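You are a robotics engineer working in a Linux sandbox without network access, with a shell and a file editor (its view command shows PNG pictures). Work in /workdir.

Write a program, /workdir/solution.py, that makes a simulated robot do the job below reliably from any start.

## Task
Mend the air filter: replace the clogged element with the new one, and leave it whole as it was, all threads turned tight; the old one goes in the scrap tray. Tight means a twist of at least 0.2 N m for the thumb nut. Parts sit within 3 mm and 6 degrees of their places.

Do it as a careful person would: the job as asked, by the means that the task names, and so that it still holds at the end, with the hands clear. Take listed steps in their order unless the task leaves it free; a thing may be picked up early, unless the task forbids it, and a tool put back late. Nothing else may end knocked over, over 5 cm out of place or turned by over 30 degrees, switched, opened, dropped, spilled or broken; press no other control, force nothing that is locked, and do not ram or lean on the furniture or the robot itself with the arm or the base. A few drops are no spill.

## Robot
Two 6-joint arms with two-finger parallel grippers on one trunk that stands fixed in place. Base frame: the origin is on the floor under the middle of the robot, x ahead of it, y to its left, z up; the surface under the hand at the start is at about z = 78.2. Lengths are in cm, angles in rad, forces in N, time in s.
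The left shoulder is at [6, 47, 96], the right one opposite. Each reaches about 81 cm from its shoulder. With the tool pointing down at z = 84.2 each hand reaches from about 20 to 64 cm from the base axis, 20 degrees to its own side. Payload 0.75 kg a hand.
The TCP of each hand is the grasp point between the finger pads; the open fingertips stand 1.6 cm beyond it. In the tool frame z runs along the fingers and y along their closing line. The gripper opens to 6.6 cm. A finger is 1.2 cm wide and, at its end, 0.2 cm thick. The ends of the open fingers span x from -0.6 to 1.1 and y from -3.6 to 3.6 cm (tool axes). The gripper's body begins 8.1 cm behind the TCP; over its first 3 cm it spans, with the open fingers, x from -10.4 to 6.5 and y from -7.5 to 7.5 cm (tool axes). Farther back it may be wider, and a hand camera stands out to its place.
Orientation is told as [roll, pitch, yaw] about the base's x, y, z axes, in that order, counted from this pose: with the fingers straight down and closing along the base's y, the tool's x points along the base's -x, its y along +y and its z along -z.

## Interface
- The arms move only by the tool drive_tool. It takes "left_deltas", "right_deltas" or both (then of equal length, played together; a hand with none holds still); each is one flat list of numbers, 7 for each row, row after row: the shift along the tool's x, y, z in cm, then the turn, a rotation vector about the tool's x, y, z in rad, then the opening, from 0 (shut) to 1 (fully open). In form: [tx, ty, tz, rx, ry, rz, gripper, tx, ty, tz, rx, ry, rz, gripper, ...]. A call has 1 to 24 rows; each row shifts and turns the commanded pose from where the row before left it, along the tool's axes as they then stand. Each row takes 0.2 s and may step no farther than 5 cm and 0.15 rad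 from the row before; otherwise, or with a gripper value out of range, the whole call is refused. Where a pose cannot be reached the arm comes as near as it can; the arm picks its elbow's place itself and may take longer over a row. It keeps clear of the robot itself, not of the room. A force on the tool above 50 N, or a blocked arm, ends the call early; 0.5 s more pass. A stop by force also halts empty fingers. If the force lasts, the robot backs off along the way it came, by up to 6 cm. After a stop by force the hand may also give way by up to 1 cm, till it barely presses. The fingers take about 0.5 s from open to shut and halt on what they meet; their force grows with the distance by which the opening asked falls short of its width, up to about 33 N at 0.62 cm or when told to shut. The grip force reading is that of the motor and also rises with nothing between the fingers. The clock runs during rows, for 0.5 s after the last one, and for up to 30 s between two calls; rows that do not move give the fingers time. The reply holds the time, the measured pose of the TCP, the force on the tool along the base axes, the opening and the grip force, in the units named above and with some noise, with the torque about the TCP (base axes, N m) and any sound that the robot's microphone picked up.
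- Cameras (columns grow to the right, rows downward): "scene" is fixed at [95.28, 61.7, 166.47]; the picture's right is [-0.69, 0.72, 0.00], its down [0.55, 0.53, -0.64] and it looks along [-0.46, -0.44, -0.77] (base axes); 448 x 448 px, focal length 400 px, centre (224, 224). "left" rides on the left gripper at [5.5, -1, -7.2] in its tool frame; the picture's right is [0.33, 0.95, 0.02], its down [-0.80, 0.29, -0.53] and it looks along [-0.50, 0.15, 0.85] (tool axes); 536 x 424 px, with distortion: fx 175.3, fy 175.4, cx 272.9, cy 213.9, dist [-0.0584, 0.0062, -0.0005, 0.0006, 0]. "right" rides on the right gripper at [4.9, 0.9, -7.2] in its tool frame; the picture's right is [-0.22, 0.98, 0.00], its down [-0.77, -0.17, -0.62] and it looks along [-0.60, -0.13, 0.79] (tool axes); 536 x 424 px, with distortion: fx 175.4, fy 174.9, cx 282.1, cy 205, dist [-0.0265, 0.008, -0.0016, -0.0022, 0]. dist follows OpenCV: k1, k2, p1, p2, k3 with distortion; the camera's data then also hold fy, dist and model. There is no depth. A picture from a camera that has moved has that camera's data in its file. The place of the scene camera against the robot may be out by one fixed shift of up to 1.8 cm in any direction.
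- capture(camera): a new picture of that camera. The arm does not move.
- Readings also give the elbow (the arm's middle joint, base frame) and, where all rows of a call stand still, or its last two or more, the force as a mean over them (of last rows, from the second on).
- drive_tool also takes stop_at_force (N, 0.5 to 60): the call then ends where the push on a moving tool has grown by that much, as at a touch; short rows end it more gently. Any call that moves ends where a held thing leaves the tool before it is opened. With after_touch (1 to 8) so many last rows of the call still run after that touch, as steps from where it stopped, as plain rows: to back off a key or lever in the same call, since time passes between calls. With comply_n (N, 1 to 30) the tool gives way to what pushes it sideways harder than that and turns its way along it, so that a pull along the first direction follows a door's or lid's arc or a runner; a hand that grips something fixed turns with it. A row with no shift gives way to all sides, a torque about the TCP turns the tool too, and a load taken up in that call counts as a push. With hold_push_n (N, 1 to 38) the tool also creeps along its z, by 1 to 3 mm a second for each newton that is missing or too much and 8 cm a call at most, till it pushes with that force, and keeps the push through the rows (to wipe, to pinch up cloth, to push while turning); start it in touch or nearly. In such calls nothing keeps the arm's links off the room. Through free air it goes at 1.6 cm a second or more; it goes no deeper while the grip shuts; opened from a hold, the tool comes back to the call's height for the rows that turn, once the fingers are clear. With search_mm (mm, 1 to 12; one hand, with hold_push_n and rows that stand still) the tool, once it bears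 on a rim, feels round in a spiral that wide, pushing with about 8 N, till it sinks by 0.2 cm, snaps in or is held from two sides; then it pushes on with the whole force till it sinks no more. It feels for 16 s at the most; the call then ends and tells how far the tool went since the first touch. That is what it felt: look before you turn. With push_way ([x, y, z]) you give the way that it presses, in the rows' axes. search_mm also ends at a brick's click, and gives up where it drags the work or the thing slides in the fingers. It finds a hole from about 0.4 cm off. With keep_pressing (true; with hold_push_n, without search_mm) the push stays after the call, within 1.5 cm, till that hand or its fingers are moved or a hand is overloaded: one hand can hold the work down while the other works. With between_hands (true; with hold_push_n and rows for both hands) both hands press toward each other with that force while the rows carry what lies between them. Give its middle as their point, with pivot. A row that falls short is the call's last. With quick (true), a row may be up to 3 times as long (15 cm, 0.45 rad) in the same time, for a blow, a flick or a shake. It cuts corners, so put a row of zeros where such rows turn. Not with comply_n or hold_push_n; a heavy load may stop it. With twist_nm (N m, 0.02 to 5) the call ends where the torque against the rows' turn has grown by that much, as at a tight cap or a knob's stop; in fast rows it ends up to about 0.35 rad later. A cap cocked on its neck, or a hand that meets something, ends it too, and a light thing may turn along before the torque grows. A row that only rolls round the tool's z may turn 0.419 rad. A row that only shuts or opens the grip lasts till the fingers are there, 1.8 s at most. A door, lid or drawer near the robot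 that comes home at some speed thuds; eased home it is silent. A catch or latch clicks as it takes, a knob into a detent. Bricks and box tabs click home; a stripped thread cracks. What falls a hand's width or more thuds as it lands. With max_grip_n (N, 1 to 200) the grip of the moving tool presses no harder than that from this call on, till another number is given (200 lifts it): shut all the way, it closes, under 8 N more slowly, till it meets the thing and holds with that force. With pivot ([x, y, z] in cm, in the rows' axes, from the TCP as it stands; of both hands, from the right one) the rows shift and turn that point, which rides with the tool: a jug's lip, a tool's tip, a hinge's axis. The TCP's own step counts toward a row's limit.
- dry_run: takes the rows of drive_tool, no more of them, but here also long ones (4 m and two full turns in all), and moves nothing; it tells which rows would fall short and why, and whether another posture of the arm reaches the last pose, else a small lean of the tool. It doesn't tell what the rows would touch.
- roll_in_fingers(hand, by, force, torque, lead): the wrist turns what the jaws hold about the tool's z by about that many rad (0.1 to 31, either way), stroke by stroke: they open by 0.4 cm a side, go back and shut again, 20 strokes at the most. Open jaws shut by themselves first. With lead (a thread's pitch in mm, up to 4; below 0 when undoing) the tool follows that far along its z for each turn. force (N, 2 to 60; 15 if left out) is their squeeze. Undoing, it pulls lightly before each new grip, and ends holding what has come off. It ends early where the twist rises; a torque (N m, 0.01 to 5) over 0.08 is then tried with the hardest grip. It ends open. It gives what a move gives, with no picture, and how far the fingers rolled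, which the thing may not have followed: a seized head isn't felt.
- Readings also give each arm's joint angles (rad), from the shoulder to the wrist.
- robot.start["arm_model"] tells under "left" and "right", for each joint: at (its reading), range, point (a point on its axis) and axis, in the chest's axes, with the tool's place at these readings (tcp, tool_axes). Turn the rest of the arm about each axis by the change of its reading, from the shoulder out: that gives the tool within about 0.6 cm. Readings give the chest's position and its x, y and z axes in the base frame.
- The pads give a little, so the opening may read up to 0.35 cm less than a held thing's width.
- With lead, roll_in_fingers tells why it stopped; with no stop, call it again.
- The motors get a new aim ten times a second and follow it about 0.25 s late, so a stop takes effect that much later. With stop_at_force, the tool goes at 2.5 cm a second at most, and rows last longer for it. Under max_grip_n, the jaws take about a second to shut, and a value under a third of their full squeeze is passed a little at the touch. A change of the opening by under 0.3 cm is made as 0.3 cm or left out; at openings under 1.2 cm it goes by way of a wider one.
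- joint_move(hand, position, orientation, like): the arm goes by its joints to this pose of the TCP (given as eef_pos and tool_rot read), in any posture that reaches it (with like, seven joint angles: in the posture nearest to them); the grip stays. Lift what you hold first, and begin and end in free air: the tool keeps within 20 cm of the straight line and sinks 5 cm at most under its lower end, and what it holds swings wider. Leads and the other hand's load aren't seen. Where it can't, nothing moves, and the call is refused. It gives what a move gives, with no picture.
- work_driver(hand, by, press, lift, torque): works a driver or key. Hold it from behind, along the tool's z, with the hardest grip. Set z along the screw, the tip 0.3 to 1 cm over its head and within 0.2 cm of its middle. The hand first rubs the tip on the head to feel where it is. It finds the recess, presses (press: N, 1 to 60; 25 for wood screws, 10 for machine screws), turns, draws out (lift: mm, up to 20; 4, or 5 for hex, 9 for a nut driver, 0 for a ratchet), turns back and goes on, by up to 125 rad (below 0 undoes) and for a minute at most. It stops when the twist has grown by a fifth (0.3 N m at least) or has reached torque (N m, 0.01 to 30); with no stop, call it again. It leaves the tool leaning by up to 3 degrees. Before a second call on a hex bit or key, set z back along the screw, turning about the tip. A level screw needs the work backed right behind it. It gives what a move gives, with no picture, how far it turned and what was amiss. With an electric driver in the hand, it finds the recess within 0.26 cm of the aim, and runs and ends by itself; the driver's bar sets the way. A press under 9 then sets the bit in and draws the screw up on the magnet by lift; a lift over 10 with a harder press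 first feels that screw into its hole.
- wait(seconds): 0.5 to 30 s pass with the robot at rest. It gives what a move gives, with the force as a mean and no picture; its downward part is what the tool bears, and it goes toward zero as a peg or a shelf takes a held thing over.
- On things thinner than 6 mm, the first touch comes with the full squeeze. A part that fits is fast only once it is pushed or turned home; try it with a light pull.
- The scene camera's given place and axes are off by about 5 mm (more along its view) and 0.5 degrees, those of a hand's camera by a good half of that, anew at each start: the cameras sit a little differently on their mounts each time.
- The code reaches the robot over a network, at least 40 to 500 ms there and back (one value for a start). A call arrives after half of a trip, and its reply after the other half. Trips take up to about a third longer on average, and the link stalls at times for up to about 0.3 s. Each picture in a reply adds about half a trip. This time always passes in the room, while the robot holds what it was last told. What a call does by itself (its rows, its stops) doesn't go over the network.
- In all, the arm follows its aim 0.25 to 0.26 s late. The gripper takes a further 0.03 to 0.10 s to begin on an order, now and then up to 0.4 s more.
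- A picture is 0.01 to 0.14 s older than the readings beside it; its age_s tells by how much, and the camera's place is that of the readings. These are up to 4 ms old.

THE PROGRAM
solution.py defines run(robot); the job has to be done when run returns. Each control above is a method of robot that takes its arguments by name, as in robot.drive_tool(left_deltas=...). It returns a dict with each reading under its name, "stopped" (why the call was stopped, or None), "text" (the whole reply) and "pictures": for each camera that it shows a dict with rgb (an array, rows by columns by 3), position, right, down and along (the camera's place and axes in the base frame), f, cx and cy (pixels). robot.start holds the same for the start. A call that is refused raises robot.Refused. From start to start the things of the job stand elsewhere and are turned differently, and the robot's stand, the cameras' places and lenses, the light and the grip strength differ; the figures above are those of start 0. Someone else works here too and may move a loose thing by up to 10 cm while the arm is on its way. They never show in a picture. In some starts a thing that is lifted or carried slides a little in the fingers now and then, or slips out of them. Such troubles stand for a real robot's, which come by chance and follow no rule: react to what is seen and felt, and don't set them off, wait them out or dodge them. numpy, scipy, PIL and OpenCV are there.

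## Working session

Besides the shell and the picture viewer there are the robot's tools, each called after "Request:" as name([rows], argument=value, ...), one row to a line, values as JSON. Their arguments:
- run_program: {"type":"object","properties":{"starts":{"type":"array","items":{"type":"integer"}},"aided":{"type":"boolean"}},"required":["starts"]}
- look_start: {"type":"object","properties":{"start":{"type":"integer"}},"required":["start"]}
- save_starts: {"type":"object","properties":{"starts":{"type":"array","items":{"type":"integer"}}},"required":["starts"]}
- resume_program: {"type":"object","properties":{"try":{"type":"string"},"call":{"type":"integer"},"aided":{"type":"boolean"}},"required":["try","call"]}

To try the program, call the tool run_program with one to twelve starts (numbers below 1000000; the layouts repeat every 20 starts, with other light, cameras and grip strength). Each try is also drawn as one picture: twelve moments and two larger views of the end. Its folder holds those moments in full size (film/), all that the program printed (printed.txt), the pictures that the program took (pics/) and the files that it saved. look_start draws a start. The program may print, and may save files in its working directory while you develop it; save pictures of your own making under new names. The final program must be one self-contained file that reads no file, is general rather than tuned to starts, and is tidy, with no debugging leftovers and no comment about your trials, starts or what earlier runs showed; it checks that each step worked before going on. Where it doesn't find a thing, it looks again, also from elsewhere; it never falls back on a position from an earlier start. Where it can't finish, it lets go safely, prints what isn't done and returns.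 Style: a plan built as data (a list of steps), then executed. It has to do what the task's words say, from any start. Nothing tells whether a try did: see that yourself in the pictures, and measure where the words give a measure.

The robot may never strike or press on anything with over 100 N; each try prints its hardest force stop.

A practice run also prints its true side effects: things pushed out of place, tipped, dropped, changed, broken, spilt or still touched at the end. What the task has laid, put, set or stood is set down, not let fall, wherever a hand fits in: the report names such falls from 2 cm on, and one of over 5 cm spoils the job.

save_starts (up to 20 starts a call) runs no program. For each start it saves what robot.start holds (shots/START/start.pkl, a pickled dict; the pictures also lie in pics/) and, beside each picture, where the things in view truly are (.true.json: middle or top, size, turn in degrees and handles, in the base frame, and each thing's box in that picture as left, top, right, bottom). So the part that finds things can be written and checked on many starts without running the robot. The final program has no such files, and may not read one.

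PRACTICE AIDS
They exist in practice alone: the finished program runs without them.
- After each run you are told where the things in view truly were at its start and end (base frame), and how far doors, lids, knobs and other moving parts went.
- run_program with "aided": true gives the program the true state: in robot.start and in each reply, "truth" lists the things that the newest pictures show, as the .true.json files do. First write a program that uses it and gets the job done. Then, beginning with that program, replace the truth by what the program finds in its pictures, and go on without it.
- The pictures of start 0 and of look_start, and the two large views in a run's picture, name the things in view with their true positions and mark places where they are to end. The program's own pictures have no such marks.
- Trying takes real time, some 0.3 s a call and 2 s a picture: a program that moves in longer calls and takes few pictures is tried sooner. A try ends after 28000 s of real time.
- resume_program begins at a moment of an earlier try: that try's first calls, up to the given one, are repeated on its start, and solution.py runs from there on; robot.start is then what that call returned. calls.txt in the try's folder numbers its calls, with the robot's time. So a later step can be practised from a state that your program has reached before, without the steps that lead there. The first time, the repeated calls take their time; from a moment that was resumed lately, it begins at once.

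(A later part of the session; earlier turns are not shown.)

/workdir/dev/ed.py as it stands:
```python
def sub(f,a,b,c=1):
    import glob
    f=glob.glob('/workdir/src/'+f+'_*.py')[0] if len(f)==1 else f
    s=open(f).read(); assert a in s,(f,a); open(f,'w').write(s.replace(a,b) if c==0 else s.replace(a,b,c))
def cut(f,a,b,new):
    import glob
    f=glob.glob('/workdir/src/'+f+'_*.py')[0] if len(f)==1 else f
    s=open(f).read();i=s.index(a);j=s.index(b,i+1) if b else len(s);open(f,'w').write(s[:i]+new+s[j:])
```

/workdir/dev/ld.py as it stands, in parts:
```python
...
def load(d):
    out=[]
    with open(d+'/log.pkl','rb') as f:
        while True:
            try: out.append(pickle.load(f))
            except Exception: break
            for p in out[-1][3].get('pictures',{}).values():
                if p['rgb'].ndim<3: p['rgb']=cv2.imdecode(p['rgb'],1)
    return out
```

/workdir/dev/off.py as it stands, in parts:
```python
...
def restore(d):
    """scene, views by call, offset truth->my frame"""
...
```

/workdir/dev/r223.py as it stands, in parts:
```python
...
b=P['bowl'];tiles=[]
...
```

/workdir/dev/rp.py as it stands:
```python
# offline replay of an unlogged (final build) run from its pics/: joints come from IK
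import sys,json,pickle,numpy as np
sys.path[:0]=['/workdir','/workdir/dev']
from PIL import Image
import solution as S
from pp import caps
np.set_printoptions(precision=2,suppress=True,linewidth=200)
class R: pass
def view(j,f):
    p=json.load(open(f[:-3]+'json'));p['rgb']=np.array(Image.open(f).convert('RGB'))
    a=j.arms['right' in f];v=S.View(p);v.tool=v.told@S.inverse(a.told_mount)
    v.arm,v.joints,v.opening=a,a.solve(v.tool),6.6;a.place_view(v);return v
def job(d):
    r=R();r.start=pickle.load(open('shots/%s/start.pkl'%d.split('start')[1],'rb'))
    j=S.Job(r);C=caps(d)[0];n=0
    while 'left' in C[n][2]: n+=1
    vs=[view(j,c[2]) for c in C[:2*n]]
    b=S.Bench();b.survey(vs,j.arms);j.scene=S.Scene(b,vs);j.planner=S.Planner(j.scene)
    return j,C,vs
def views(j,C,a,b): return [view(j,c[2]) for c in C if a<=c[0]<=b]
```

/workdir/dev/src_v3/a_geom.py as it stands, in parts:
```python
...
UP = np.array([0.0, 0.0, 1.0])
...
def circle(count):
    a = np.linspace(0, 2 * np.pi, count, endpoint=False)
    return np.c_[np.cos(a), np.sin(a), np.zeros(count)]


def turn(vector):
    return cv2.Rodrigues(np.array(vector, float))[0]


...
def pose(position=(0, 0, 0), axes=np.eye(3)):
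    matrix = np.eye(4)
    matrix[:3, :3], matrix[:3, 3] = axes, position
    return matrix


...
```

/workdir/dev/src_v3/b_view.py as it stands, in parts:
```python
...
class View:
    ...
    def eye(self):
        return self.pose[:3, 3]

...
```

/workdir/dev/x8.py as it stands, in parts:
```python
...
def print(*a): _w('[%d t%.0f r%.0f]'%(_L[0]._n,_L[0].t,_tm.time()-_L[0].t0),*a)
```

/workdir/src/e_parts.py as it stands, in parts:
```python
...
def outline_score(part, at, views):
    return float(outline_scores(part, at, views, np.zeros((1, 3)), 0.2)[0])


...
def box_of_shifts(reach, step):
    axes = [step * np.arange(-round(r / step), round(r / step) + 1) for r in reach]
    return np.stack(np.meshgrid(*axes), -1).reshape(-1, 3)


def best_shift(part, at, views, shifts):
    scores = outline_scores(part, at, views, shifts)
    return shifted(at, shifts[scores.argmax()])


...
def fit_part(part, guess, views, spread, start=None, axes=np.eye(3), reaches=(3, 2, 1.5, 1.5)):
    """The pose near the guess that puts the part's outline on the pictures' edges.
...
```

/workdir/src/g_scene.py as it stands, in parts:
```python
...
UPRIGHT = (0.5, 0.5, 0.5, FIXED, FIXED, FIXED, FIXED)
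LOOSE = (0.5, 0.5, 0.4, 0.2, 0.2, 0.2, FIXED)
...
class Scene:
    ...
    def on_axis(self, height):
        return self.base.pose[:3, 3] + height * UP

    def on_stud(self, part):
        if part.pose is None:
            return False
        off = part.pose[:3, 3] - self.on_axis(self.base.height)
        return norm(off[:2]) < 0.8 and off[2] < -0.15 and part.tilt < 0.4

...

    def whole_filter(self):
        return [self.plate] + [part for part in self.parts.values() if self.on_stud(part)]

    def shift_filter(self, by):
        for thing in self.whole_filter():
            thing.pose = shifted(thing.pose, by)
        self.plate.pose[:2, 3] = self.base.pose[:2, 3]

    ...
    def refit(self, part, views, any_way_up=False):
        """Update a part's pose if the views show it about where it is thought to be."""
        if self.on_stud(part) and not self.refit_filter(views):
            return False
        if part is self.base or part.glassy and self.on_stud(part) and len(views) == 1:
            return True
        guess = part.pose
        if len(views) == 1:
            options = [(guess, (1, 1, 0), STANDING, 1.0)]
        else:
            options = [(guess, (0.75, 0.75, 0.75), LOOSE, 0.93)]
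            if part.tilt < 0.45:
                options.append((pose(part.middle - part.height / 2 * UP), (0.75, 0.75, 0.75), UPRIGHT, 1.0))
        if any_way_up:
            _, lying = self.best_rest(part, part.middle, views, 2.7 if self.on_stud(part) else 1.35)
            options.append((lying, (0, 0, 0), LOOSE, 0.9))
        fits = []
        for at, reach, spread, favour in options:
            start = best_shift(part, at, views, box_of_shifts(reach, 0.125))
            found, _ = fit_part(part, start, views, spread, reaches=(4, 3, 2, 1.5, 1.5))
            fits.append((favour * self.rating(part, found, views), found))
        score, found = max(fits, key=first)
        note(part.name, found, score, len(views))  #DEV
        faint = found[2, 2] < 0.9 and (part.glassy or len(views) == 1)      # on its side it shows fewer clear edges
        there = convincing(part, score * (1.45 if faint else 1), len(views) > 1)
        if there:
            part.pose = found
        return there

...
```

View /tmp/a.png

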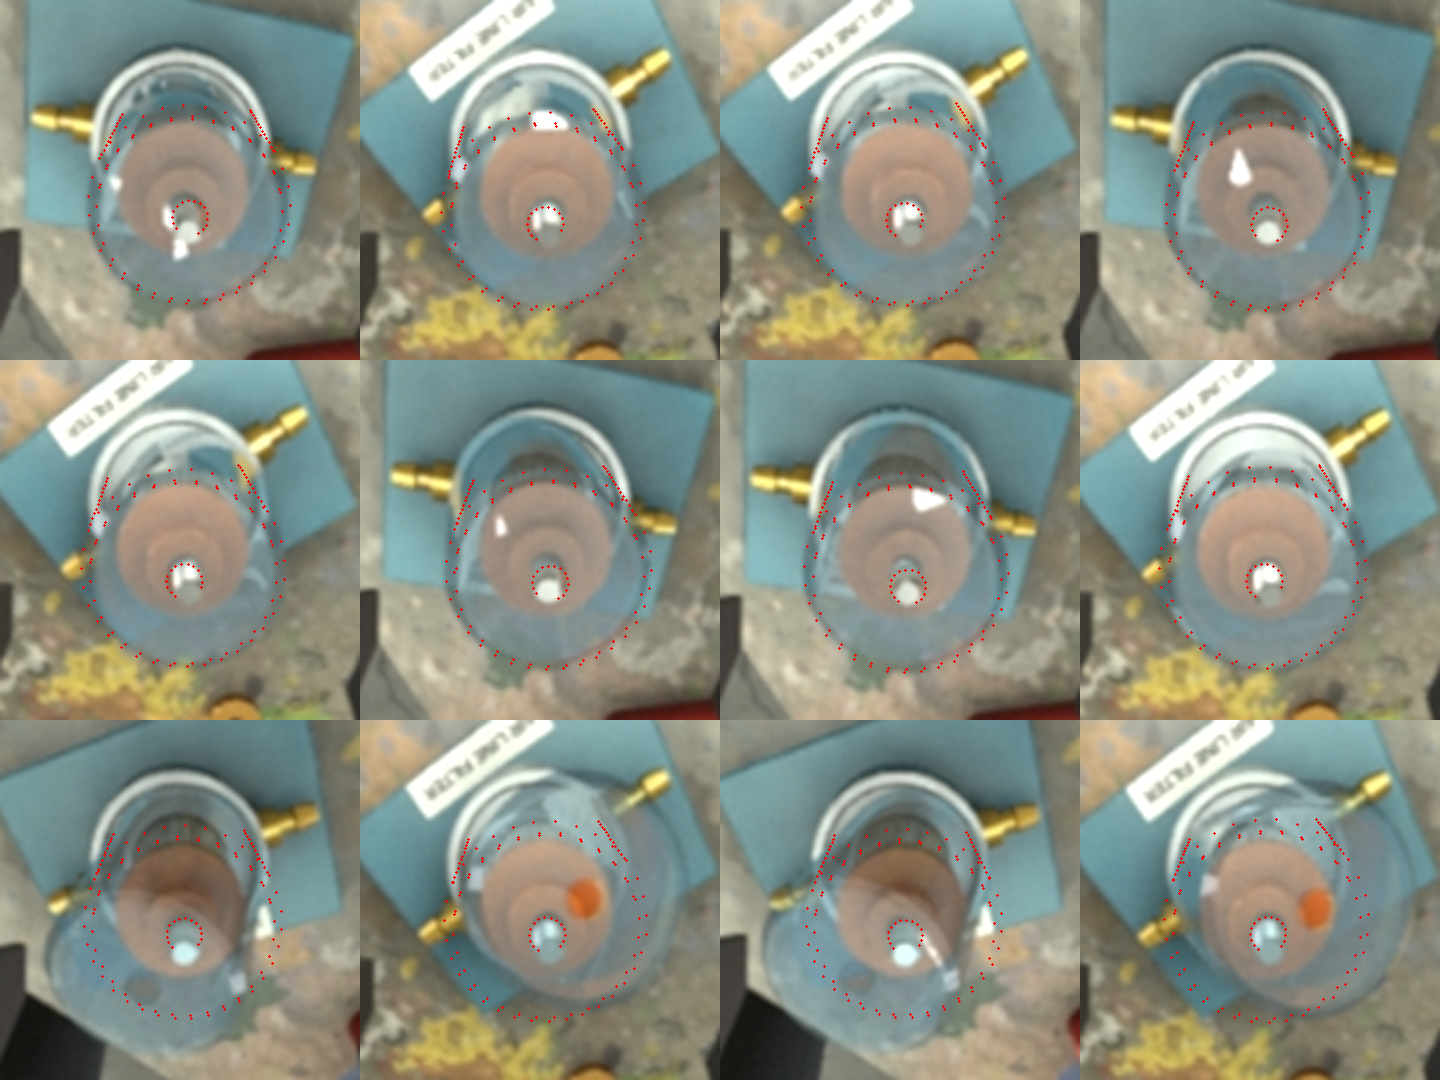

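```bash
cd /workdir && cp solution.py dev/final_v4.py && cp -r src dev/src_v4 && cat dev/mk.sh dev/logger.py dev/x7.py; cat src/c_arm.py
```

```text
#!/bin/sh
cd /workdir; cat src/*.py dev/tail.py "$@" > solution.py; python -m py_compile solution.py && wc -l solution.py

# ---- development only: records every call ----
import pickle as _pk, time as _tm
class _Log:
    def __init__(s, robot):
        s._r = robot; s.start = robot.start; s.Refused = robot.Refused
        s._f = open('log.pkl', 'wb'); s._n = 0; s.truth = {}
        s._put('start', {}, robot.start)
    def _put(s, name, kw, r):
        for t in r.get('truth', []) or []: s.truth[t['name']] = t
        _pk.dump((s._n, name, kw, r), s._f); s._f.flush()
    def note(s, tag, obj):
        _pk.dump((s._n, 'note', {'tag': tag}, {'obj': obj}), s._f); s._f.flush()
    def __getattr__(s, name):
        fn = getattr(s._r, name)
        def call(**kw):
            s._n += 1
            try:
                r = fn(**kw)
            except s.Refused as e:
                s._put(name, kw, {'refused': str(e)}); print('  REFUSED', s._n, name, e); raise
            s._put(name, kw, r)
            extra = [l for l in r.get('text', '').split('\n') if not l.startswith(('time_s', 'left_', 'right_', 'chest', 'taken', 'stops so far', 'left joints allow', 'right joints allow'))]
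            if extra: print('  [%d %s]' % (s._n, name), ' | '.join(extra))
            return r
        return call
def _run(robot):
    j=Job(robot);j.survey();sc=j.scene;pl=j.planner;rng=np.random.default_rng(int(sc.scale*1e5))
    def drop(name,tilt):
        p=sc.parts[name]
        def f():
            if tilt: j.deliveries=lambda arm,part,grip,goal,spots:min([(*pl.placement(arm,part,grip,s,False,(tilt,)),False) for e,s in spots],key=first)
            try:
                if not j.pick(p,'bench'): return
                if tilt: return j.deliver('bench')
            finally: j.__dict__.pop('deliveries',0)
            t=shifted(j.arm.pose,sc.on_axis(15.5)+rng.uniform(1,7)*rot_z(rng.uniform(0,6.28))[:,0]-p.middle)
            j.travel(pl.raised(j.arm,t,t[2,3]));j.held=None;j.arm.set_grip(6);sc.let_fall(p);j.arm.move_by(UP)
        j.insist(p,f,lambda:True);_w('C laid',name,'%.2f'%p.tilt,np.round((p.middle-sc.on_axis(0))[:2]))
        if not j.arrived(p,'bench'): j.move(name,'bench')
        _w('C done',name)
    j.unscrew()
    try:
        for k in range(3): drop('thumb nut',0)
        j.move('bowl','bench')
        for t in (np.pi/2,0,np.pi/2,0): drop('retainer',t)
    except DeadEnd as e: print('  DEAD %s'%e)
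    j.let_go()
def print(*a): _w('[%d t%.0f r%.0f]'%(_L[0]._n,_L[0].t,_tm.time()-_L[0].t0),*a)
# ---------------------------------------------------------------- arms

FULL_OPENING = 6.6
TIP = 1.6                                   # fingertips beyond the TCP
PINCH = np.array([0.0, 0.0, 1.0])           # where the pads bear, in tool axes
UPPER_ARM = np.array([6.0, 0.0, 30.0])      # shoulder to elbow with the shoulder at zero
FOREARM, HAND = 30.0, 19.97
FLANGE = np.array([[0, 0, 1.0], [0, 1, 0], [-1, 0, 0]])
STICTION = np.array([0.003, 0.012, 0.007, 0.001, 0.001, 0.005])   # lag of each joint
STIFFNESS = 27500.0                         # of shoulder, elbow and wrist, N cm per rad
MAX_SPIN = 2.98
LEAST_ELBOW = 0.36                          # a little short of the straight arm


class Arm:
    """One arm, with its calibration and the pose that it was last told to take."""

    def __init__(self, robot, name):
        self.robot, self.name = robot, name
        self.side = 1 if name == 'left' else -1
        self.signs = np.array([-self.side, 1, 1, -self.side, 1, -self.side])
        self.shoulder = np.add(robot.start['arm_model'][name]['point'][1],
                               np.round(robot.start['chest position'], 1))
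        self.offsets, self.shift, self.flex = np.zeros(6), np.zeros(3), np.zeros(2)
        self.reading = robot.start
        self.told_mount = inverse(self.read_pose) @ View(robot.start['pictures'][name]).told
        self.mount = self.told_mount.copy()
        self.ways = np.zeros(6)             # -1 to 1: how each joint last moved
        self.press = 0.0
        self.command = self.command_for(self.joints)
        self.grip = 1.0
        self.aim = self.pose

    # kinematics as the motors see them
    def chain(self, q):
        """Elbow, wrist and tool pose for these joint angles."""
        waist = rot_z(q[0])
        fore = waist @ rot_y(q[1] + q[2] - np.pi / 2)
        axes = fore @ rot_x(q[3]) @ rot_y(q[4]) @ rot_x(q[5]) @ FLANGE
        elbow = self.shoulder + waist @ rot_y(q[1]) @ UPPER_ARM
        wrist = elbow + FOREARM * fore[:, 0]
        return elbow, wrist, pose(wrist + HAND * axes[:, 2], axes)

    def forward(self, q):
        return self.chain(q)[2]

    def solve(self, tool):
        wrist = tool[:3, 3] - HAND * tool[:3, 2] - self.shoulder
        span, upper = norm(wrist), norm(UPPER_ARM)
        heading, rise = np.arctan2(wrist[1], wrist[0]), np.arcsin(wrist[2] / span)
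        above = np.arccos(np.clip((upper ** 2 + span ** 2 - FOREARM ** 2) / (2 * upper * span), -1, 1))
        below = np.arccos(np.clip((FOREARM ** 2 + span ** 2 - upper ** 2) / (2 * FOREARM * span), -1, 1))
        shoulder = np.arctan2(UPPER_ARM[2], UPPER_ARM[0]) - rise - above
        m = (rot_z(heading) @ rot_y(below - rise)).T @ tool[:3, :3] @ FLANGE.T
        return np.array([heading, shoulder, np.pi / 2 - shoulder - rise + below,
                         np.arctan2(m[1, 0], -m[2, 0]), np.arccos(np.clip(m[0, 0], -1, 1)),
                         np.arctan2(m[0, 1], m[0, 2])])

    @staticmethod
    def levers(q):
        """How hard gravity pulls on shoulder and elbow, about 1 at full stretch."""
        fore = np.sin(q[1] + q[2]) + 0.3 * np.sin(q[1] + q[2] + q[4])
        return np.array([0.5 * (np.sin(q[1] + 0.2) + fore), fore])

    def sag(self, q):
        return np.r_[0, self.levers(q) * [0.026, 0.009], 0, 0.001, 0]

    # calibrated kinematics
    def joint_errors(self, q):
        return self.offsets + np.r_[0, self.flex * self.levers(q), 0, 0, 0]

    def corrected(self, read, q):
        """Where the tool truly is when the motors read this pose and these angles."""
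        true = shifted(self.forward(q + self.joint_errors(q)), self.shift)
        return true @ inverse(self.forward(q)) @ read

    def joints_for(self, tool):
        q = self.solve(shifted(tool, -self.shift))
        return q - self.joint_errors(q)

    def strain(self, tool):
        """0 for an easy pose, growing toward the joints' limits, infinite beyond them."""
        q = self.joints_for(tool)
        if not (LEAST_ELBOW < q[2] < 2.6 and -0.8 < q[1] < 1.19 and abs(q[3]) < 1.9
                and 0.3 < q[4] < 2.15 and abs(q[5]) < MAX_SPIN):
            return np.inf
        return 2 * max(0, 0.85 - q[2]) + 2 * max(0, 0.6 - q[4])

    # readings
    @property
    def read_pose(self):
        axes = Rotation.from_euler('xyz', self.reading[self.name + '_tool_rot']).as_matrix()
        return pose(self.reading[self.name + '_eef_pos'], axes @ FINGERS_DOWN)

    @property
    def joints(self):
        return self.signs * np.delete(self.reading[self.name + '_joint angles'], 2)

    @property
    def pose(self):
        return self.corrected(self.read_pose, self.joints)

    @property
    def opening(self):
        return self.reading[self.name + '_gripper_width']

    @property
    def twist(self):
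        """Torque that works against a positive roll of the tool."""
        return -float(np.dot(self.reading[self.name + '_moment'], self.read_pose[:3, 2]))

    def heading_to(self, point):
        return float(np.arctan2(point[1] - self.shoulder[1], point[0] - self.shoulder[0]))

    def photo(self):
        view = View(self.robot.capture(camera=self.name)['pictures'][self.name])
        view.arm, view.joints, view.opening = self, self.joints, self.opening
        view.tool = self.read_pose
        self.place_view(view)
        return view

    def place_view(self, view):
        tool = self.corrected(view.told @ inverse(self.told_mount), view.joints)
        view.pose, view.clear = tool @ self.mount, np.ones_like(view.clear)
        for piece, side in itertools.product(FINGER, (1, -1)):
            view.mask(apply(tool, (piece + [0, view.opening / 2, 0]) * [1, side, 1]))

    # motion
    def command_for(self, q):
        """What to tell the soft arm so that it comes to these angles and presses as wanted."""
        elbow, wrist, tool = self.chain(q)
        levers = (tool[:3, 3] - [self.shoulder, elbow, wrist]) @ rot_z(q[0])[:, 0]
        give = np.insert(levers, [0, 2, 3], 0) * self.press / STIFFNESS
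        return self.forward(q - self.sag(q) + self.ways * STICTION + give)

    def swing_to(self, tool):
        """Move through free air by the joints; this also fixes the commanded pose."""
        q = self.joints_for(tool)
        self.ways, self.press = np.clip(4 * (q - self.joints) / STICTION, -1, 1), 0.0
        command = self.command_for(q)
        angles = Rotation.from_matrix(command[:3, :3] @ FINGERS_DOWN).as_euler('xyz')
        try:
            self.reading = self.robot.joint_move(
                hand=self.name, position=command[:3, 3].tolist(), orientation=angles.tolist(),
                like=np.insert(self.signs * q, 2, 0).tolist())
        except self.robot.Refused:
            between = np.linspace(self.joints_for(self.aim), q, 13)[1:]
            return self.follow([self.corrected(self.forward(each), each) for each in between])
        self.command, self.aim = command, tool
        return self.stop()

    def stop(self):
        """Why the last call ended early, or None; the arm then holds the pose it got to."""
        reason = self.reading['stopped']
        if reason:
            self.command, self.aim = self.read_pose, self.pose
        elif 'out of reach' in self.reading['text']:
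            self.command, self.aim, reason = self.command_for(self.joints), self.pose, 'out of reach'
        return reason

    def follow(self, waypoints, speed=12.0, rate=0.6, press=0.0, rest=1, **options):
        """Drive through true poses; returns why the robot stopped early, or None."""
        self.press = press
        if press:
            self.ways[1:3] = 1
        before, commands = self.joints_for(self.aim), []
        for goal in waypoints:
            way = gap(self.aim, goal)
            count = int(max(1, np.ceil(5 * max(norm(way[:3]) / speed, norm(way[3:]) / rate))))
            for k in range(count):
                q = self.joints_for(blend(self.aim, goal, (k + 1) / count))
                self.ways = np.clip(self.ways + 4 * (q - before) / STICTION, -1, 1)
                commands.append(self.command_for(q))
                before = q
            self.aim = goal
        rows = []
        for command in commands:
            start, way = self.command, gap(self.command, command)
            count = int(max(norm(way[:3]) / 4.8, norm(way[3:]) / 0.146)) + 1
            for k in range(count):
                step = inverse(self.command) @ blend(start, command, (k + 1) / count)
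                rows.append(self.row(step[:3, 3], turn_vector(step[:3, :3])))
        return self.send(rows + [self.row()] * rest, **options)

    def row(self, shift=(0, 0, 0), swing=(0, 0, 0)):
        """One row for drive_tool, rounded as the robot takes it."""
        shift, swing = np.round(shift, 2), np.round(swing, 3)
        self.command = self.command @ pose(shift, turn(swing))
        return np.r_[shift, swing, round(self.grip, 3)]

    def send(self, rows, **options):
        for batch in np.array_split(rows, (len(rows) + 23) // 24):
            self.reading = self.robot.drive_tool(**{self.name + '_deltas': batch.ravel().tolist()}, **options)
            if self.stop():
                break
        return self.stop()

    def move_by(self, shift, **options):
        return self.follow([shifted(self.aim, shift)], **options)

    def roll_to(self, spin, rate=2.0, **options):
        """Turn the last joint alone."""
        angle = spin - self.joints_for(self.aim)[5]
        count = int(5 * abs(angle) / rate) + 1
        self.aim = self.aim @ pose(axes=rot_z(angle))
        rows = [self.row(swing=(0, 0, angle / count)) for _ in range(count)]
        return self.send(rows + [self.row()], **options)

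    def set_grip(self, opening, **options):
        self.grip = float(np.clip(opening / FULL_OPENING, 0, 1))
        return self.send([self.row()], **options)

    def reach(self, tool, **options):
        """Move on by as much as the hand is read to be short of this pose."""
        return self.follow([nudged(self.aim, gap(self.pose, tool))], **options)

    def descend(self, height, **options):
        """Come to a height from above, in ever shorter steps, since the joints stick and slip."""
        gain, step = 1.0, 0.0
        for _ in range(12):
            above = self.pose[2, 3] - height
            if -0.25 < above < 0.17:
                return None
            if self.pose[2, 3] - self.aim[2, 3] > 1.8:
                break
            if above * step > 0:
                gain = max(0.4, 0.7 * gain)
            step = gain * (0.2 - above if above < 0 else -max(above - 0.6, 0.7 * above))
            stopped = self.move_by(step * UP, **options)
            if stopped:
                return stopped
        return 'it does not get to the height'

    def relax(self):
        """Stop pressing on anything, without moving."""
        self.aim, self.ways = self.pose, np.zeros(6)
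        return self.follow([self.aim])

    def swayed(self, point, by):
        """The aim with a point of the tool moved sideways by the wrist, which sticks least."""
        lever = self.pose[:3, :3] @ (point + HAND * UP)
        swing = np.cross(UP, by) / lever[2]
        return nudged(self.aim, np.r_[np.cross(swing, HAND * self.aim[:3, 2]), swing])

    def steer(self, point, target, within):
        """Bring a point of the tool over the target."""
        for _ in range(4):
            miss = (target - apply(self.pose, point)) * [1, 1, 0]
            if norm(miss) < within:
                return
            self.follow([shifted(self.aim, miss) if norm(miss) > 0.45 else self.swayed(point, miss)])
```

```bash
cd /workdir && cat dev/tail.py; grep -h "seated" runs/0[23]*/notes.txt | grep -i bowl | cut -c1-170 | tail -50; cat shots/223/pics/000_scene.true.json | head -60
```

```text
# ---- development only ----
import pickle as _pk, time as _tm, traceback as _tb, builtins as _bi
np.set_printoptions(precision=2,suppress=True,linewidth=200)
_L=[None];_out=open('notes.txt','w')
def _w(*a): _bi.print(*a,file=_out,flush=True)
def print(*a):
    _w('[%d t%.0f r%.0f]'%(_L[0]._n,_L[0].t,_tm.time()-_L[0].t0),*a)
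    if str(a[0]).startswith((' ','Stop','The')): _bi.print(_L[0]._n,str(a[0])[:110])
_TN={'thumb nut':'thumb nut','bowl':'filter bowl','retainer':'element retainer','clogged element':'clogged element','new element':'new element','filter':'air filter base','tray':'scrap tray'}
def note(name,at,score=0,tag=''):
    t=_L[0].truth.get(_TN.get(name));x=''
    if t: x='| true %s z0 %.1f tilt %s yaw %s'%(t['centre'][:2],t['foot_top_z'][0],t['tilt'],t['yaw'])
    _w('    %d'%_L[0]._n,name,tag,at[:3,3],'tilt %.0f'%np.degrees(angle_between(at[:3,2],UP)),'%.2f'%score,x)
class _Log:
    def __init__(s, robot):
        s._r = robot; s.start = robot.start; s.Refused = robot.Refused;s.t=0;s.t0=_tm.time()
        s._f = open('log.pkl', 'wb'); s._n = 0; s.truth = {}
        s._put('start', {}, robot.start)
    def _put(s, name, kw, r):
        for t in r.get('truth', []) or []: s.truth[t['name']] = t
        s.t=r.get('time_s',s.t)
        if name=='capture' and not _KEEP: r=dict(r,pictures={k:dict(v,rgb=cv2.imencode('.jpg',v['rgb'],[1,96])[1]) for k,v in r['pictures'].items()})
        _pk.dump((s._n, name, kw, r), s._f); s._f.flush()
    def __getattr__(s, name):
        fn = getattr(s._r, name)
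        def call(**kw):
            s._n += 1
            try: r = fn(**kw)
            except s.Refused as e:
                s._put(name, kw, {'refused': str(e)}); _w('  REFUSED', s._n, name, e); raise
            s._put(name, kw, r)
            extra = [l for l in r.get('text', '').split('\n') if not l.startswith(('time_s', 'left_', 'right_', 'chest', 'taken', 'stops so far', 'left joints allow', 'right joints allow'))]
            if extra: _w('  [%d %s]' % (s._n, name), ' | '.join(extra))
            return r
        return call
_KEEP=False;_run=run;_J=[None];_init=Job.__init__
def _i(s,r): _init(s,r);_J[0]=s
Job.__init__=_i
def run(robot):
    _L[0]=_Log(robot)
    try: _run(_L[0])
    except Exception: _w(_tb.format_exc());_bi.print(_tb.format_exc()[-600:])
    j=_J[0]
    if j and j.scene:
        b=j.scene.bench
        _pk.dump(dict(arms=[{k:getattr(a,k) for k in('offsets','shift','flex','mount','told_mount')} for a in j.arms],height=b.height,tones=b.tones.astype(np.float16),bare=b.bare,scale=j.scene.scale,poses={t.name:t.pose for t in j.scene.things()}),open('state.pkl','wb'))
    437 bowl seated 1 [40.44  8.45 82.87] tilt 0 0.03 | true [40.4, 8.6] z0 82.8 tilt 0 yaw 52.0
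    493 bowl seated 0 [42.7  -4.98 82.6 ] tilt 0 -0.06 | true [42.7, -5.6] z0 82.5 tilt 0 yaw -66.0
    452 bowl seated 0 [42.36  3.98 83.89] tilt 1 1.58 | true [42.1, 3.9] z0 84.0 tilt 1 yaw -76.0
    467 bowl seated 1 [42.39  4.17 82.31] tilt 1 0.01 | true [42.1, 4.1] z0 82.5 tilt 0 yaw -76.0
    442 bowl seated 0 [37.75 -3.53 82.8 ] tilt 0 0.02 | true [37.9, -3.2] z0 82.7 tilt 0 yaw -45.0
    469 bowl seated 0 [42.51  2.79 81.83] tilt 1 0.46 | true [42.3, 2.8] z0 81.8 tilt 0 yaw 123.0
    477 bowl seated 1 [42.55  2.62 83.07] tilt 1 1.70 | true [42.3, 2.6] z0 83.0 tilt 0 yaw 123.0
    488 bowl seated 2 [42.66  2.37 83.11] tilt 2 1.69 | true [42.4, 2.5] z0 83.0 tilt 1 yaw 122.0
    503 bowl seated 3 [42.58  2.83 81.81] tilt 0 0.45 | true [42.3, 2.8] z0 81.8 tilt 0 yaw 122.0
    515 bowl seated 4 [42.43  2.64 81.9 ] tilt 1 0.51 | true [42.3, 2.6] z0 81.8 tilt 4 yaw 123.0
    523 bowl seated 5 [42.73  2.52 83.01] tilt 1 1.61 | true [42.5, 2.5] z0 82.9 tilt 4 yaw 123.0
    593 bowl seated 0 [42.54  2.64 82.95] tilt 1 1.56 | true [42.4, 2.7] z0 82.8 tilt 3 yaw 80.0
    608 bowl seated 1 [42.52  2.73 81.8 ] tilt 1 0.43 | true [42.3, 2.8] z0 81.8 tilt 2 yaw 79.0
    621 bowl seated 2 [42.58  2.63 81.77] tilt 1 0.39 | true [42.4, 2.7] z0 81.8 tilt 3 yaw 79.0
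    634 bowl seated 3 [42.52  2.76 81.17] tilt 0 -0.19 | true [42.3, 2.9] z0 81.4 tilt 1 yaw 79.0
    455 bowl seated 0 [37.56 10.1  82.86] tilt 1 0.26 | true [38.0, 10.4] z0 82.8 tilt 0 yaw -147.0
    466 bowl seated 1 [37.49 10.18 82.49] tilt 0 -0.08 | true [37.9, 10.5] z0 82.4 tilt 0 yaw -147.0
    468 bowl seated 0 [41.93  3.44 81.9 ] tilt 0 0.00 | true [41.8, 3.6] z0 82.0 tilt 0 yaw -102.0
    445 bowl seated 0 [34.5  11.36 82.42] tilt 0 0.01 | true [34.3, 11.8] z0 82.4 tilt 0 yaw 112.0
    445 bowl seated 0 [46.32  6.41 82.4 ] tilt 0 -0.00 | true [46.5, 6.6] z0 82.2 tilt 0 yaw 115.0
    476 bowl seated 0 [40.88  3.51 81.88] tilt 1 0.38 | true [40.7, 3.6] z0 81.8 tilt 3 yaw -168.0
    488 bowl seated 1 [40.67  3.66 81.39] tilt 0 -0.07 | true [40.7, 3.6] z0 81.5 tilt 1 yaw -168.0
    441 bowl seated 0 [42.79  4.97 82.6 ] tilt 0 0.01 | true [43.0, 5.1] z0 82.5 tilt 0 yaw -99.0
    447 bowl seated 0 [40.59  8.5  81.44] tilt 0 0.09 | true [40.3, 8.4] z0 81.3 tilt 0 yaw 121.0
    447 bowl seated 0 [42.34  4.21 82.35] tilt 0 0.04 | true [42.2, 4.1] z0 82.5 tilt 0 yaw 14.0
    447 bowl seated 0 [37.55 -3.62 83.18] tilt 1 0.39 | true [37.7, -3.3] z0 83.1 tilt 1 yaw -50.0
    458 bowl seated 1 [37.5  -3.66 82.8 ] tilt 1 0.02 | true [37.6, -3.4] z0 82.7 tilt 0 yaw -50.0
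    451 bowl seated 0 [ 46.56 -11.44  82.14] tilt 0 -0.03 | true [46.5, -11.3] z0 82.1 tilt 0 yaw 123.0
    543 bowl seated 0 [39.35 -9.22 82.16] tilt 0 -0.00 | true [39.5, -9.2] z0 82.1 tilt 0 yaw 159.0
    478 bowl seated 0 [46.11  6.94 81.09] tilt 1 0.00 | true [46.0, 7.0] z0 81.1 tilt 0 yaw 164.0
    451 bowl seated 0 [45.37  8.03 81.79] tilt 1 0.01 | true [45.1, 7.8] z0 81.9 tilt 0 yaw -129.0
    491 bowl seated 0 [ 49.03 -12.29  82.68] tilt 0 -0.01 | true [49.0, -12.1] z0 82.6 tilt 0 yaw -60.0
    434 bowl seated 0 [36.5   7.57 83.  ] tilt 1 1.58 | true [36.4, 7.7] z0 83.1 tilt 1 yaw 163.0
    448 bowl seated 1 [36.45  7.83 81.46] tilt 0 0.06 | true [36.4, 7.9] z0 81.5 tilt 0 yaw 163.0
    431 bowl seated 0 [37.44  7.62 81.65] tilt 0 0.07 | true [37.3, 7.8] z0 81.6 tilt 0 yaw 167.0
    420 bowl seated 0 [40.48  8.42 82.8 ] tilt 0 0.04 | true [40.5, 8.6] z0 82.8 tilt 0 yaw -135.0
    660 bowl seated 0 [43.11 -4.6  82.53] tilt 0 -0.10 | true [43.1, -5.2] z0 82.5 tilt 0 yaw 7.0
    502 bowl seated 0 [42.32  4.19 82.39] tilt 0 0.04 | true [42.1, 4.1] z0 82.5 tilt 0 yaw -116.0
    465 bowl seated 0 [42.47  2.75 81.77] tilt 1 0.43 | true [42.3, 2.8] z0 81.8 tilt 1 yaw -152.0
    476 bowl seated 1 [42.41  2.78 81.38] tilt 0 0.05 | true [42.3, 2.9] z0 81.4 tilt 0 yaw -152.0
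    449 bowl seated 0 [37.49 10.13 82.52] tilt 1 -0.09 | true [38.0, 10.4] z0 82.4 tilt 1 yaw -25.0
    492 bowl seated 0 [42.03  3.36 82.36] tilt 1 0.40 | true [41.8, 3.6] z0 82.4 tilt 1 yaw -130.0
    504 bowl seated 1 [42.03  3.49 81.97] tilt 1 0.02 | true [41.9, 3.8] z0 82.0 tilt 0 yaw -130.0
    457 bowl seated 0 [34.53 11.08 82.34] tilt 0 0.02 | true [34.3, 11.5] z0 82.4 tilt 0 yaw -131.0
    483 bowl seated 0 [46.3   6.26 82.36] tilt 1 0.01 | true [46.5, 6.5] z0 82.2 tilt 0 yaw -31.0
    461 bowl seated 0 [42.26 -6.1  80.99] tilt 0 -0.05 | true [42.0, -6.2] z0 81.1 tilt 0 yaw -25.0
    539 bowl seated 0 [42.87 -4.55 82.48] tilt 0 -0.11 | true [42.9, -5.1] z0 82.5 tilt 0 yaw -102.0
    613 bowl seated 0 [43.64  4.04 81.52] tilt 0 0.00 | true [43.6, 3.9] z0 81.5 tilt 0 yaw 74.0
    631 bowl seated 0 [43.99  3.13 82.01] tilt 0 0.03 | true [43.8, 3.4] z0 82.0 tilt 0 yaw 35.0
    616 bowl seated 0 [46.51  5.25 81.18] tilt 1 -0.01 | true [46.4, 5.3] z0 81.1 tilt 0 yaw -33.0
{"time_s": 0.0, "things": [{"name": "air filter base", "centre": [37.9, 10.4, 84.7], "size": [12.3, 9.5, 12.1], "yaw": -27.0, "tilt": 0, "foot_top_z": [78.7, 90.7], "box": [256, 205, 293, 252]}, {"name": "new element", "centre": [39.0, 32.8, 82.0], "size": [3.6, 3.6, 4.9], "yaw": 95.0, "tilt": 0, "foot_top_z": [79.5, 84.5], "box": [199, 240, 212, 262]}, {"name": "element retainer", "centre": [37.9, 10.4, 88.2], "size": [3.8, 3.8, 1.6], "yaw": -27.0, "tilt": 0, "foot_top_z": [87.4, 89.0], "box": [269, 210, 282, 219]}, {"name": "filter bowl", "centre": [37.9, 10.4, 86.0], "size": [5.3, 5.3, 7.0], "yaw": -27.0, "tilt": 0, "foot_top_z": [82.4, 89.5], "box": [266, 206, 285, 233]}, {"name": "thumb nut", "centre": [37.9, 10.4, 90.2], "size": [2.8, 2.8, 1.4], "yaw": -27.0, "tilt": 0, "foot_top_z": [89.5, 90.9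], "box": [271, 203, 281, 211]}, {"name": "clogged element", "centre": [37.9, 10.4, 84.9], "size": [3.6, 3.6, 4.9], "yaw": -27.0, "tilt": 0, "foot_top_z": [82.4, 87.4], "box": [269, 216, 282, 233]}, {"name": "scrap", "top": [41.9, -10.1, 79.1], "size": [15.1, 11.0], "yaw": -99.0}, {"name": "scrap tray", "centre": [41.9, -10.1, 80.2], "size": [15.7, 11.6, 3.1], "yaw": -99.0, "tilt": 0, "foot_top_z": [78.6, 81.8], "box": [290, 195, 350, 228]}, {"name": "spares board", "centre": [35.5, 31.7, 79.1], "size": [10.4, 9.6, 0.9], "yaw": -75.0, "tilt": 0, "foot_top_z": [78.6, 79.5], "box": [191, 259, 241, 275]}, {"name": "used cotton swab", "centre": [64.4, 31.2, 78.8], "size": [15.5, 0.5, 0.5], "yaw": -81.0, "tilt": 0, "foot_top_z": [78.5, 79.1], "box": [157, 208, 192, 223]}, {"name": "air hose", "centre": [68.5, 22.1, 79.5], "corners": [[90.4, 50.8, 86.1], [62.2, 45.0, 78.9], [58.2, -22.2, 79.2], [60.5, -23.4, 79.1]], "top_z": 86.1, "box": [83, 175, 319, 228]}]}
```

```bash
cd /workdir && cat dev/ld.py dev/off.py | head -60; ls -d runs/*/state.pkl | wc -l; ls runs/*/log.pkl | tr '\n' ' ' | sed 's/runs\///g;s/\/log.pkl//g'; grep -h -A3 "bowl seated" runs/02[6-9]*/notes.txt runs/03*/notes.txt | grep -E "bowl (2|seated)|filter 2" | cut -c1-120 | tail -12
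```

```text
import pickle,numpy as np,cv2
def load(d):
    out=[]
    with open(d+'/log.pkl','rb') as f:
        while True:
            try: out.append(pickle.load(f))
            except Exception: break
            for p in out[-1][3].get('pictures',{}).values():
                if p['rgb'].ndim<3: p['rgb']=cv2.imdecode(p['rgb'],1)
    return out
import sys,glob,pickle,time,types
sys.path.insert(0,'/workdir/dev')
from ld import load
from PIL import Image
for f in sorted(glob.glob('/workdir/src/*.py')): exec(compile(open(f).read(),f,'exec'))
np.set_printoptions(precision=2,suppress=True,linewidth=200)
def replay(d):
    L=load(d);rb=types.SimpleNamespace(start=L[0][3]);arms={h:Arm(rb,h) for h in ('left','right')};views=[];T={}
    for n,name,kw,r in L:
        for t in r.get('truth') or []: T[t['name']]=t
        if 'left_eef_pos' in r:
            for a in arms.values(): a.reading=r
        if name=='capture' and kw['camera']!='scene':
            rb.capture=lambda camera:r;v=arms[kw['camera']].photo();v.call=n;v.truth=dict(T);views.append(v)
    for a in arms.values():
        ms=[inverse(v.tool)@v.told for v in views if v.arm is a][:9]
        a.told_mount=pose(np.mean([m[:3,3] for m in ms],0),Rotation.from_matrix([m[:3,:3] for m in ms]).mean().as_matrix());a.robot=None;a.reading=None
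    return list(arms.values()),views,T
def overlay(v,items,centre,half=45,z=4,gamma=.8):
    c=np.round(v.project(centre)).astype(int);M=np.array([[z,0,-(c[0]-half)*z+(z-1)/2],[0,z,-(c[1]-half)*z+(z-1)/2]],float);n=int(2*half*z)
    im=cv2.warpAffine((255*(v.rgb/255.)**gamma).astype(np.uint8),M,(n,n),flags=cv2.INTER_CUBIC)
    for k,(part,at) in enumerate(items):
        for u in part.edges(v,at)[1]:
            q=np.round(M@np.r_[u,1]).astype(int);im[max(0,q[1]):max(0,q[1]+2),max(0,q[0]):max(0,q[0]+2)]=[(0,255,0),(255,0,255),(0,255,255),(255,0,0)][k%4]
    return im
def sheet(ims,cols,out='/workdir/pics/a.png'):
    h=max(i.shape[0] for i in ims);w=max(i.shape[1] for i in ims);S=np.zeros((h*((len(ims)+cols-1)//cols),w*cols,3),np.uint8)
    for k,i in enumerate(ims): S[h*(k//cols):h*(k//cols)+i.shape[0],w*(k%cols):w*(k%cols)+i.shape[1]]=i
    Image.fromarray(S).save(out)

def note(name,at,score=0,tag=''): print('   ',name,tag,at[:3,3],'tilt %.0f'%np.degrees(angle_between(at[:3,2],UP)),'%.2f'%score)
TN={'thumb nut':'thumb nut','bowl':'filter bowl','retainer':'element retainer','clogged element':'clogged element','new element':'new element'}
def restore(d):
    """scene, views by call, offset truth->my frame"""
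    arms,views,T=replay(d);st=pickle.load(open(d+'/state.pkl','rb'));b=Bench();b.height=st['height'];b.tones=st['tones'].astype(np.float32);b.bare=st['bare']
    for a,k in zip(arms,st['arms']): a.__dict__.update(k)
    for v in views: v.arm.place_view(v)
    sc=Scene(b,views[:18]);t=views[17].truth.get('air filter base');off=None
    if t: off=sc.base.pose[:3,3]-np.r_[t['centre'][:2],t['foot_top_z'][0]]
    sc.final=st['poses'];sc.arms=arms
    return sc,{v.call:v for v in views},off
def true_pose(sc,v,name,off):
    t=v.truth[TN[name]];return pose(np.array(t['centre'])+off-sc.parts[name].height/2*UP)
127
004_start0 004_start3 004_start7 005_start3 006_start17 007_start20 007_start21 007_start22 007_start23 007_start24 007_start25 007_start26 007_start27 007_start28 007_start29 008_start25 009_start25 010_start25 011_start25 012_start25 012_start27 013_start25 013_start27 014_start27 015_start27 016_start27 017_start22 017_start24 017_start26 017_start28 018_start26 019_start24 019_start26 019_start40 019_start41 020_start23 020_start29 020_start30 020_start31 020_start40 020_start41 021_start32 021_start33 021_start34 021_start35 021_start36 021_start37 021_start38 021_start39 022_start27 022_start33 022_start35 022_start36 022_start37 022_start41 023_start42 023_start43 023_start44 023_start45 023_start46 023_start52 023_start53 023_start55 024_start46 024_start47 024_start48 024_start49 024_start50 024_start51 024_start53 024_start55 025_start46 025_start47 025_start49 025_start53 025_start54 025_start55 026_start33 026_start46 026_start47 026_start53 026_start56 026_start57 027_start58 027_start59 027_start60 027_start61 027_start67 027_start68 027_start69 027_start70 027_start71 027_start74 027_start76 027_start77 028_start58 028_start62 028_start63 028_start64 028_start65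 028_start66 028_start71 028_start77 029_start33 029_start46 029_start53 029_start55 029_start62 029_start64 029_start65 029_start66 030_start46 030_start53 030_start55 030_start64 032_start101 032_start103 032_start105 032_start106 033_start100 033_start101 033_start102 033_start103 033_start105 033_start106 034_start100 034_start101 034_start102 034_start103 034_start105 034_start106 035_start100 035_start103 035_start106 035_start107 039_start112 039_start117 039_start124 039_start127 040_start113 040_start117 040_start122 041_start112 041_start117 042_start117 042_start124 043_start117 043_start127     539 bowl seated 0 [42.87 -4.55 82.48] tilt 0 -0.11 | true [42.9, -5.1] z0 82.5 tilt 0 yaw -102.0
    548 filter 2 [42.83 -4.58 78.58] tilt 0 0.62 | true [42.8, -5.2] z0 78.5 tilt 0 yaw -42.0
    548 bowl 2 [42.89 -4.49 82.58] tilt 0 0.41 | true [42.9, -5.1] z0 82.5 tilt 0 yaw -101.0
    613 bowl seated 0 [43.64  4.04 81.52] tilt 0 0.00 | true [43.6, 3.9] z0 81.5 tilt 0 yaw 74.0
    622 filter 2 [43.62  4.08 77.53] tilt 0 0.63 | true [43.6, 4.0] z0 77.5 tilt 0 yaw -119.0
    622 bowl 2 [43.72  4.04 81.43] tilt 0 0.46 | true [43.7, 3.9] z0 81.5 tilt 0 yaw 74.0
    631 bowl seated 0 [43.99  3.13 82.01] tilt 0 0.03 | true [43.8, 3.4] z0 82.0 tilt 0 yaw 35.0
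    640 filter 2 [43.89  3.21 78.15] tilt 0 0.63 | true [43.7, 3.5] z0 78.2 tilt 0 yaw -128.0
    640 bowl 2 [43.93  3.13 81.96] tilt 0 0.40 | true [43.8, 3.4] z0 82.0 tilt 0 yaw 35.0
    616 bowl seated 0 [46.51  5.25 81.18] tilt 1 -0.01 | true [46.4, 5.3] z0 81.1 tilt 0 yaw -33.0
    625 filter 2 [46.42  5.38 77.16] tilt 0 0.59 | true [46.4, 5.4] z0 77.1 tilt 0 yaw -81.0
    625 bowl 2 [46.48  5.37 81.11] tilt 0 0.48 | true [46.4, 5.4] z0 81.1 tilt 0 yaw -33.0
```

```bash
cd /workdir/dev && cat > /tmp/e.py <<'EOF'
from ed import *
sub('g','''        if any_way_up:
            _, lying''','''            if part.glassy and self.on_stud(part):
                options.append((pose(self.on_axis(part.seat)), (0.25, 0.25, 0.25), UPRIGHT, 1.0))
                options += [(at, (0.5, 0.5, 0), LOOSE, 0.93) for at in self.hanging(part)]
        if any_way_up:
            _, lying''')
sub('g','''    def whole_filter(self):''','''    def hanging(self, part):
        """The poses in which the bowl hangs on the stud's tip when that has missed its hole."""
        leans = [np.eye(3)] + [turn(0.17 * way) for way in circle(8)]
        return [pose(self.on_axis(part.gates[0] + 1), axes) @ pose(-1.1 * UP) for axes in leans]

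    def whole_filter(self):''')
EOF
PYTHONPATH=. python /tmp/e.py; cd ..; python dev/final.py; python dev/r223.py
cat > dev/hb.py <<'EOF'
from off import *
import off,re
off.note=lambda *a:None
for d in sys.argv[1:]:
    L=open(d+'/notes.txt').read().split('\n');ix=[i for i,l in enumerate(L) if 'bowl seated' in l]
    m=[re.match(r'\s+(\d+) bowl 2',l) for l in L[ix[-1]:ix[-1]+5]] if ix else [];m=[x for x in m if x]
    if not m: continue
    try: sc,V,o=restore(d)
    except Exception as e: print(d,e);continue
    n=int(m[0][1]);vs=[V[k] for k in sorted(V) if k<=n][-2:];P=sc.parts
    f=[l for l in L if re.match(r'\s+%d filter 2'%n,l)][0];xy=np.array(f.split('[')[1].split(']')[0].split(),float)
    sc.shift_filter((xy-sc.base.pose[:3,3])*[1,1,0])
    P['new element'].pose=P['clogged element'].pose;P['clogged element'].pose=None;P['thumb nut'].pose=None;b=P['bowl']
    ok=sc.refit(b,vs);s=outline_score(b,b.pose,vs)
    h=[]
    for at in sc.hanging(b):
        g=fit_part(b,best_shift(b,at,vs,box_of_shifts((.5,.5,0),.125)),vs,LOOSE,reaches=(4,3,2,1.5,1.5))[0];h.append((outline_score(b,g,vs),g[2,3]-sc.on_axis(b.seat)[2]))
    print(d[5:],ok,b.middle-sc.on_axis(b.seat+b.height/2),'%.2f %.2f | hang %.2f z %.1f'%(b.tilt,s,*max(h)),flush=True)
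EOF
ls -d runs/02[3-9]* | awk 'NR%2==0' | xargs -n 14 -P2 python dev/hb.py 2>&1 | tail -40
```

```text
once ['run']
attrs never read set()
undefined {'trouble'}
2051 lines; long: []
[]
0.9505047877278789 [37.56 10.23 78.77] 78.76328003721858 [array([-0.01,  0.  ,  0.02,  0.07,  0.04,  0.02]), array([ 0.01,  0.  ,  0.01, -0.01, -0.01,  0.04])]
546 True [37.42 10.38 78.77] [ 0.19 -0.08  0.29] 0.029 0.43 at seat 0.35
594 True [37.43 10.39 78.77] [ 0.03 -0.12  0.4 ] 0.0 0.42 at seat 0.32
699 True [37.43 10.39 78.77] [ 0.04 -0.09  0.44] 0.0 0.39 at seat 0.3
806 True [37.42 10.38 78.77] [ 0.   -0.11  0.49] 0.0 0.44 at seat 0.34
883 True [37.43 10.4  78.77] [-0.77  0.15  0.99] 0.192 0.42 at seat 0.21
931 True [37.43 10.39 78.77] [-0.8  -0.09  1.12] 0.219 0.47 at seat 0.17
937 True [37.44 10.43 78.77] [-0.8   0.47  1.02] 0.16 0.46 at seat 0.28
027_start59 True [ 0.03  0.15 -0.07] 0.00 0.45 | hang 0.29 z 1.4
023_start43 True [ 0.06  0.07 -0.11] 0.00 0.44 | hang 0.28 z 1.3
023_start45 True [ 0.01 -0.04 -0.06] 0.00 0.42 | hang 0.26 z 1.1
027_start61 True [0.06 0.1  0.06] 0.00 0.47 | hang 0.30 z 1.4
027_start68 True [-0.03 -0.01 -0.02] 0.00 0.45 | hang 0.24 z 1.6
023_start52 True [ 0.04  0.1  -0.1 ] 0.00 0.38 | hang 0.23 z 1.3
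027_start70 True [-0.02 -0.1   0.08] 0.00 0.44 | hang 0.37 z 1.0
023_start55 True [ 0.02 -0.06 -0.01] 0.00 0.46 | hang 0.31 z 1.3
027_start74 True [-0.15 -0.13 -0.04] 0.06 0.47 | hang 0.27 z 1.2
027_start77 True [0.08 0.12 0.06] 0.00 0.37 | hang 0.24 z 1.3
028_start62 True [ 0.03 -0.13 -0.13] 0.00 0.41 | hang 0.29 z 1.4
028_start64 True [0.08 0.01 0.01] 0.00 0.44 | hang 0.25 z 1.5
028_start66 True [ 0.07 -0.05 -0.09] 0.00 0.44 | hang 0.27 z 1.6
028_start77 True [0.05 0.09 0.04] 0.00 0.39 | hang 0.26 z 1.3
```

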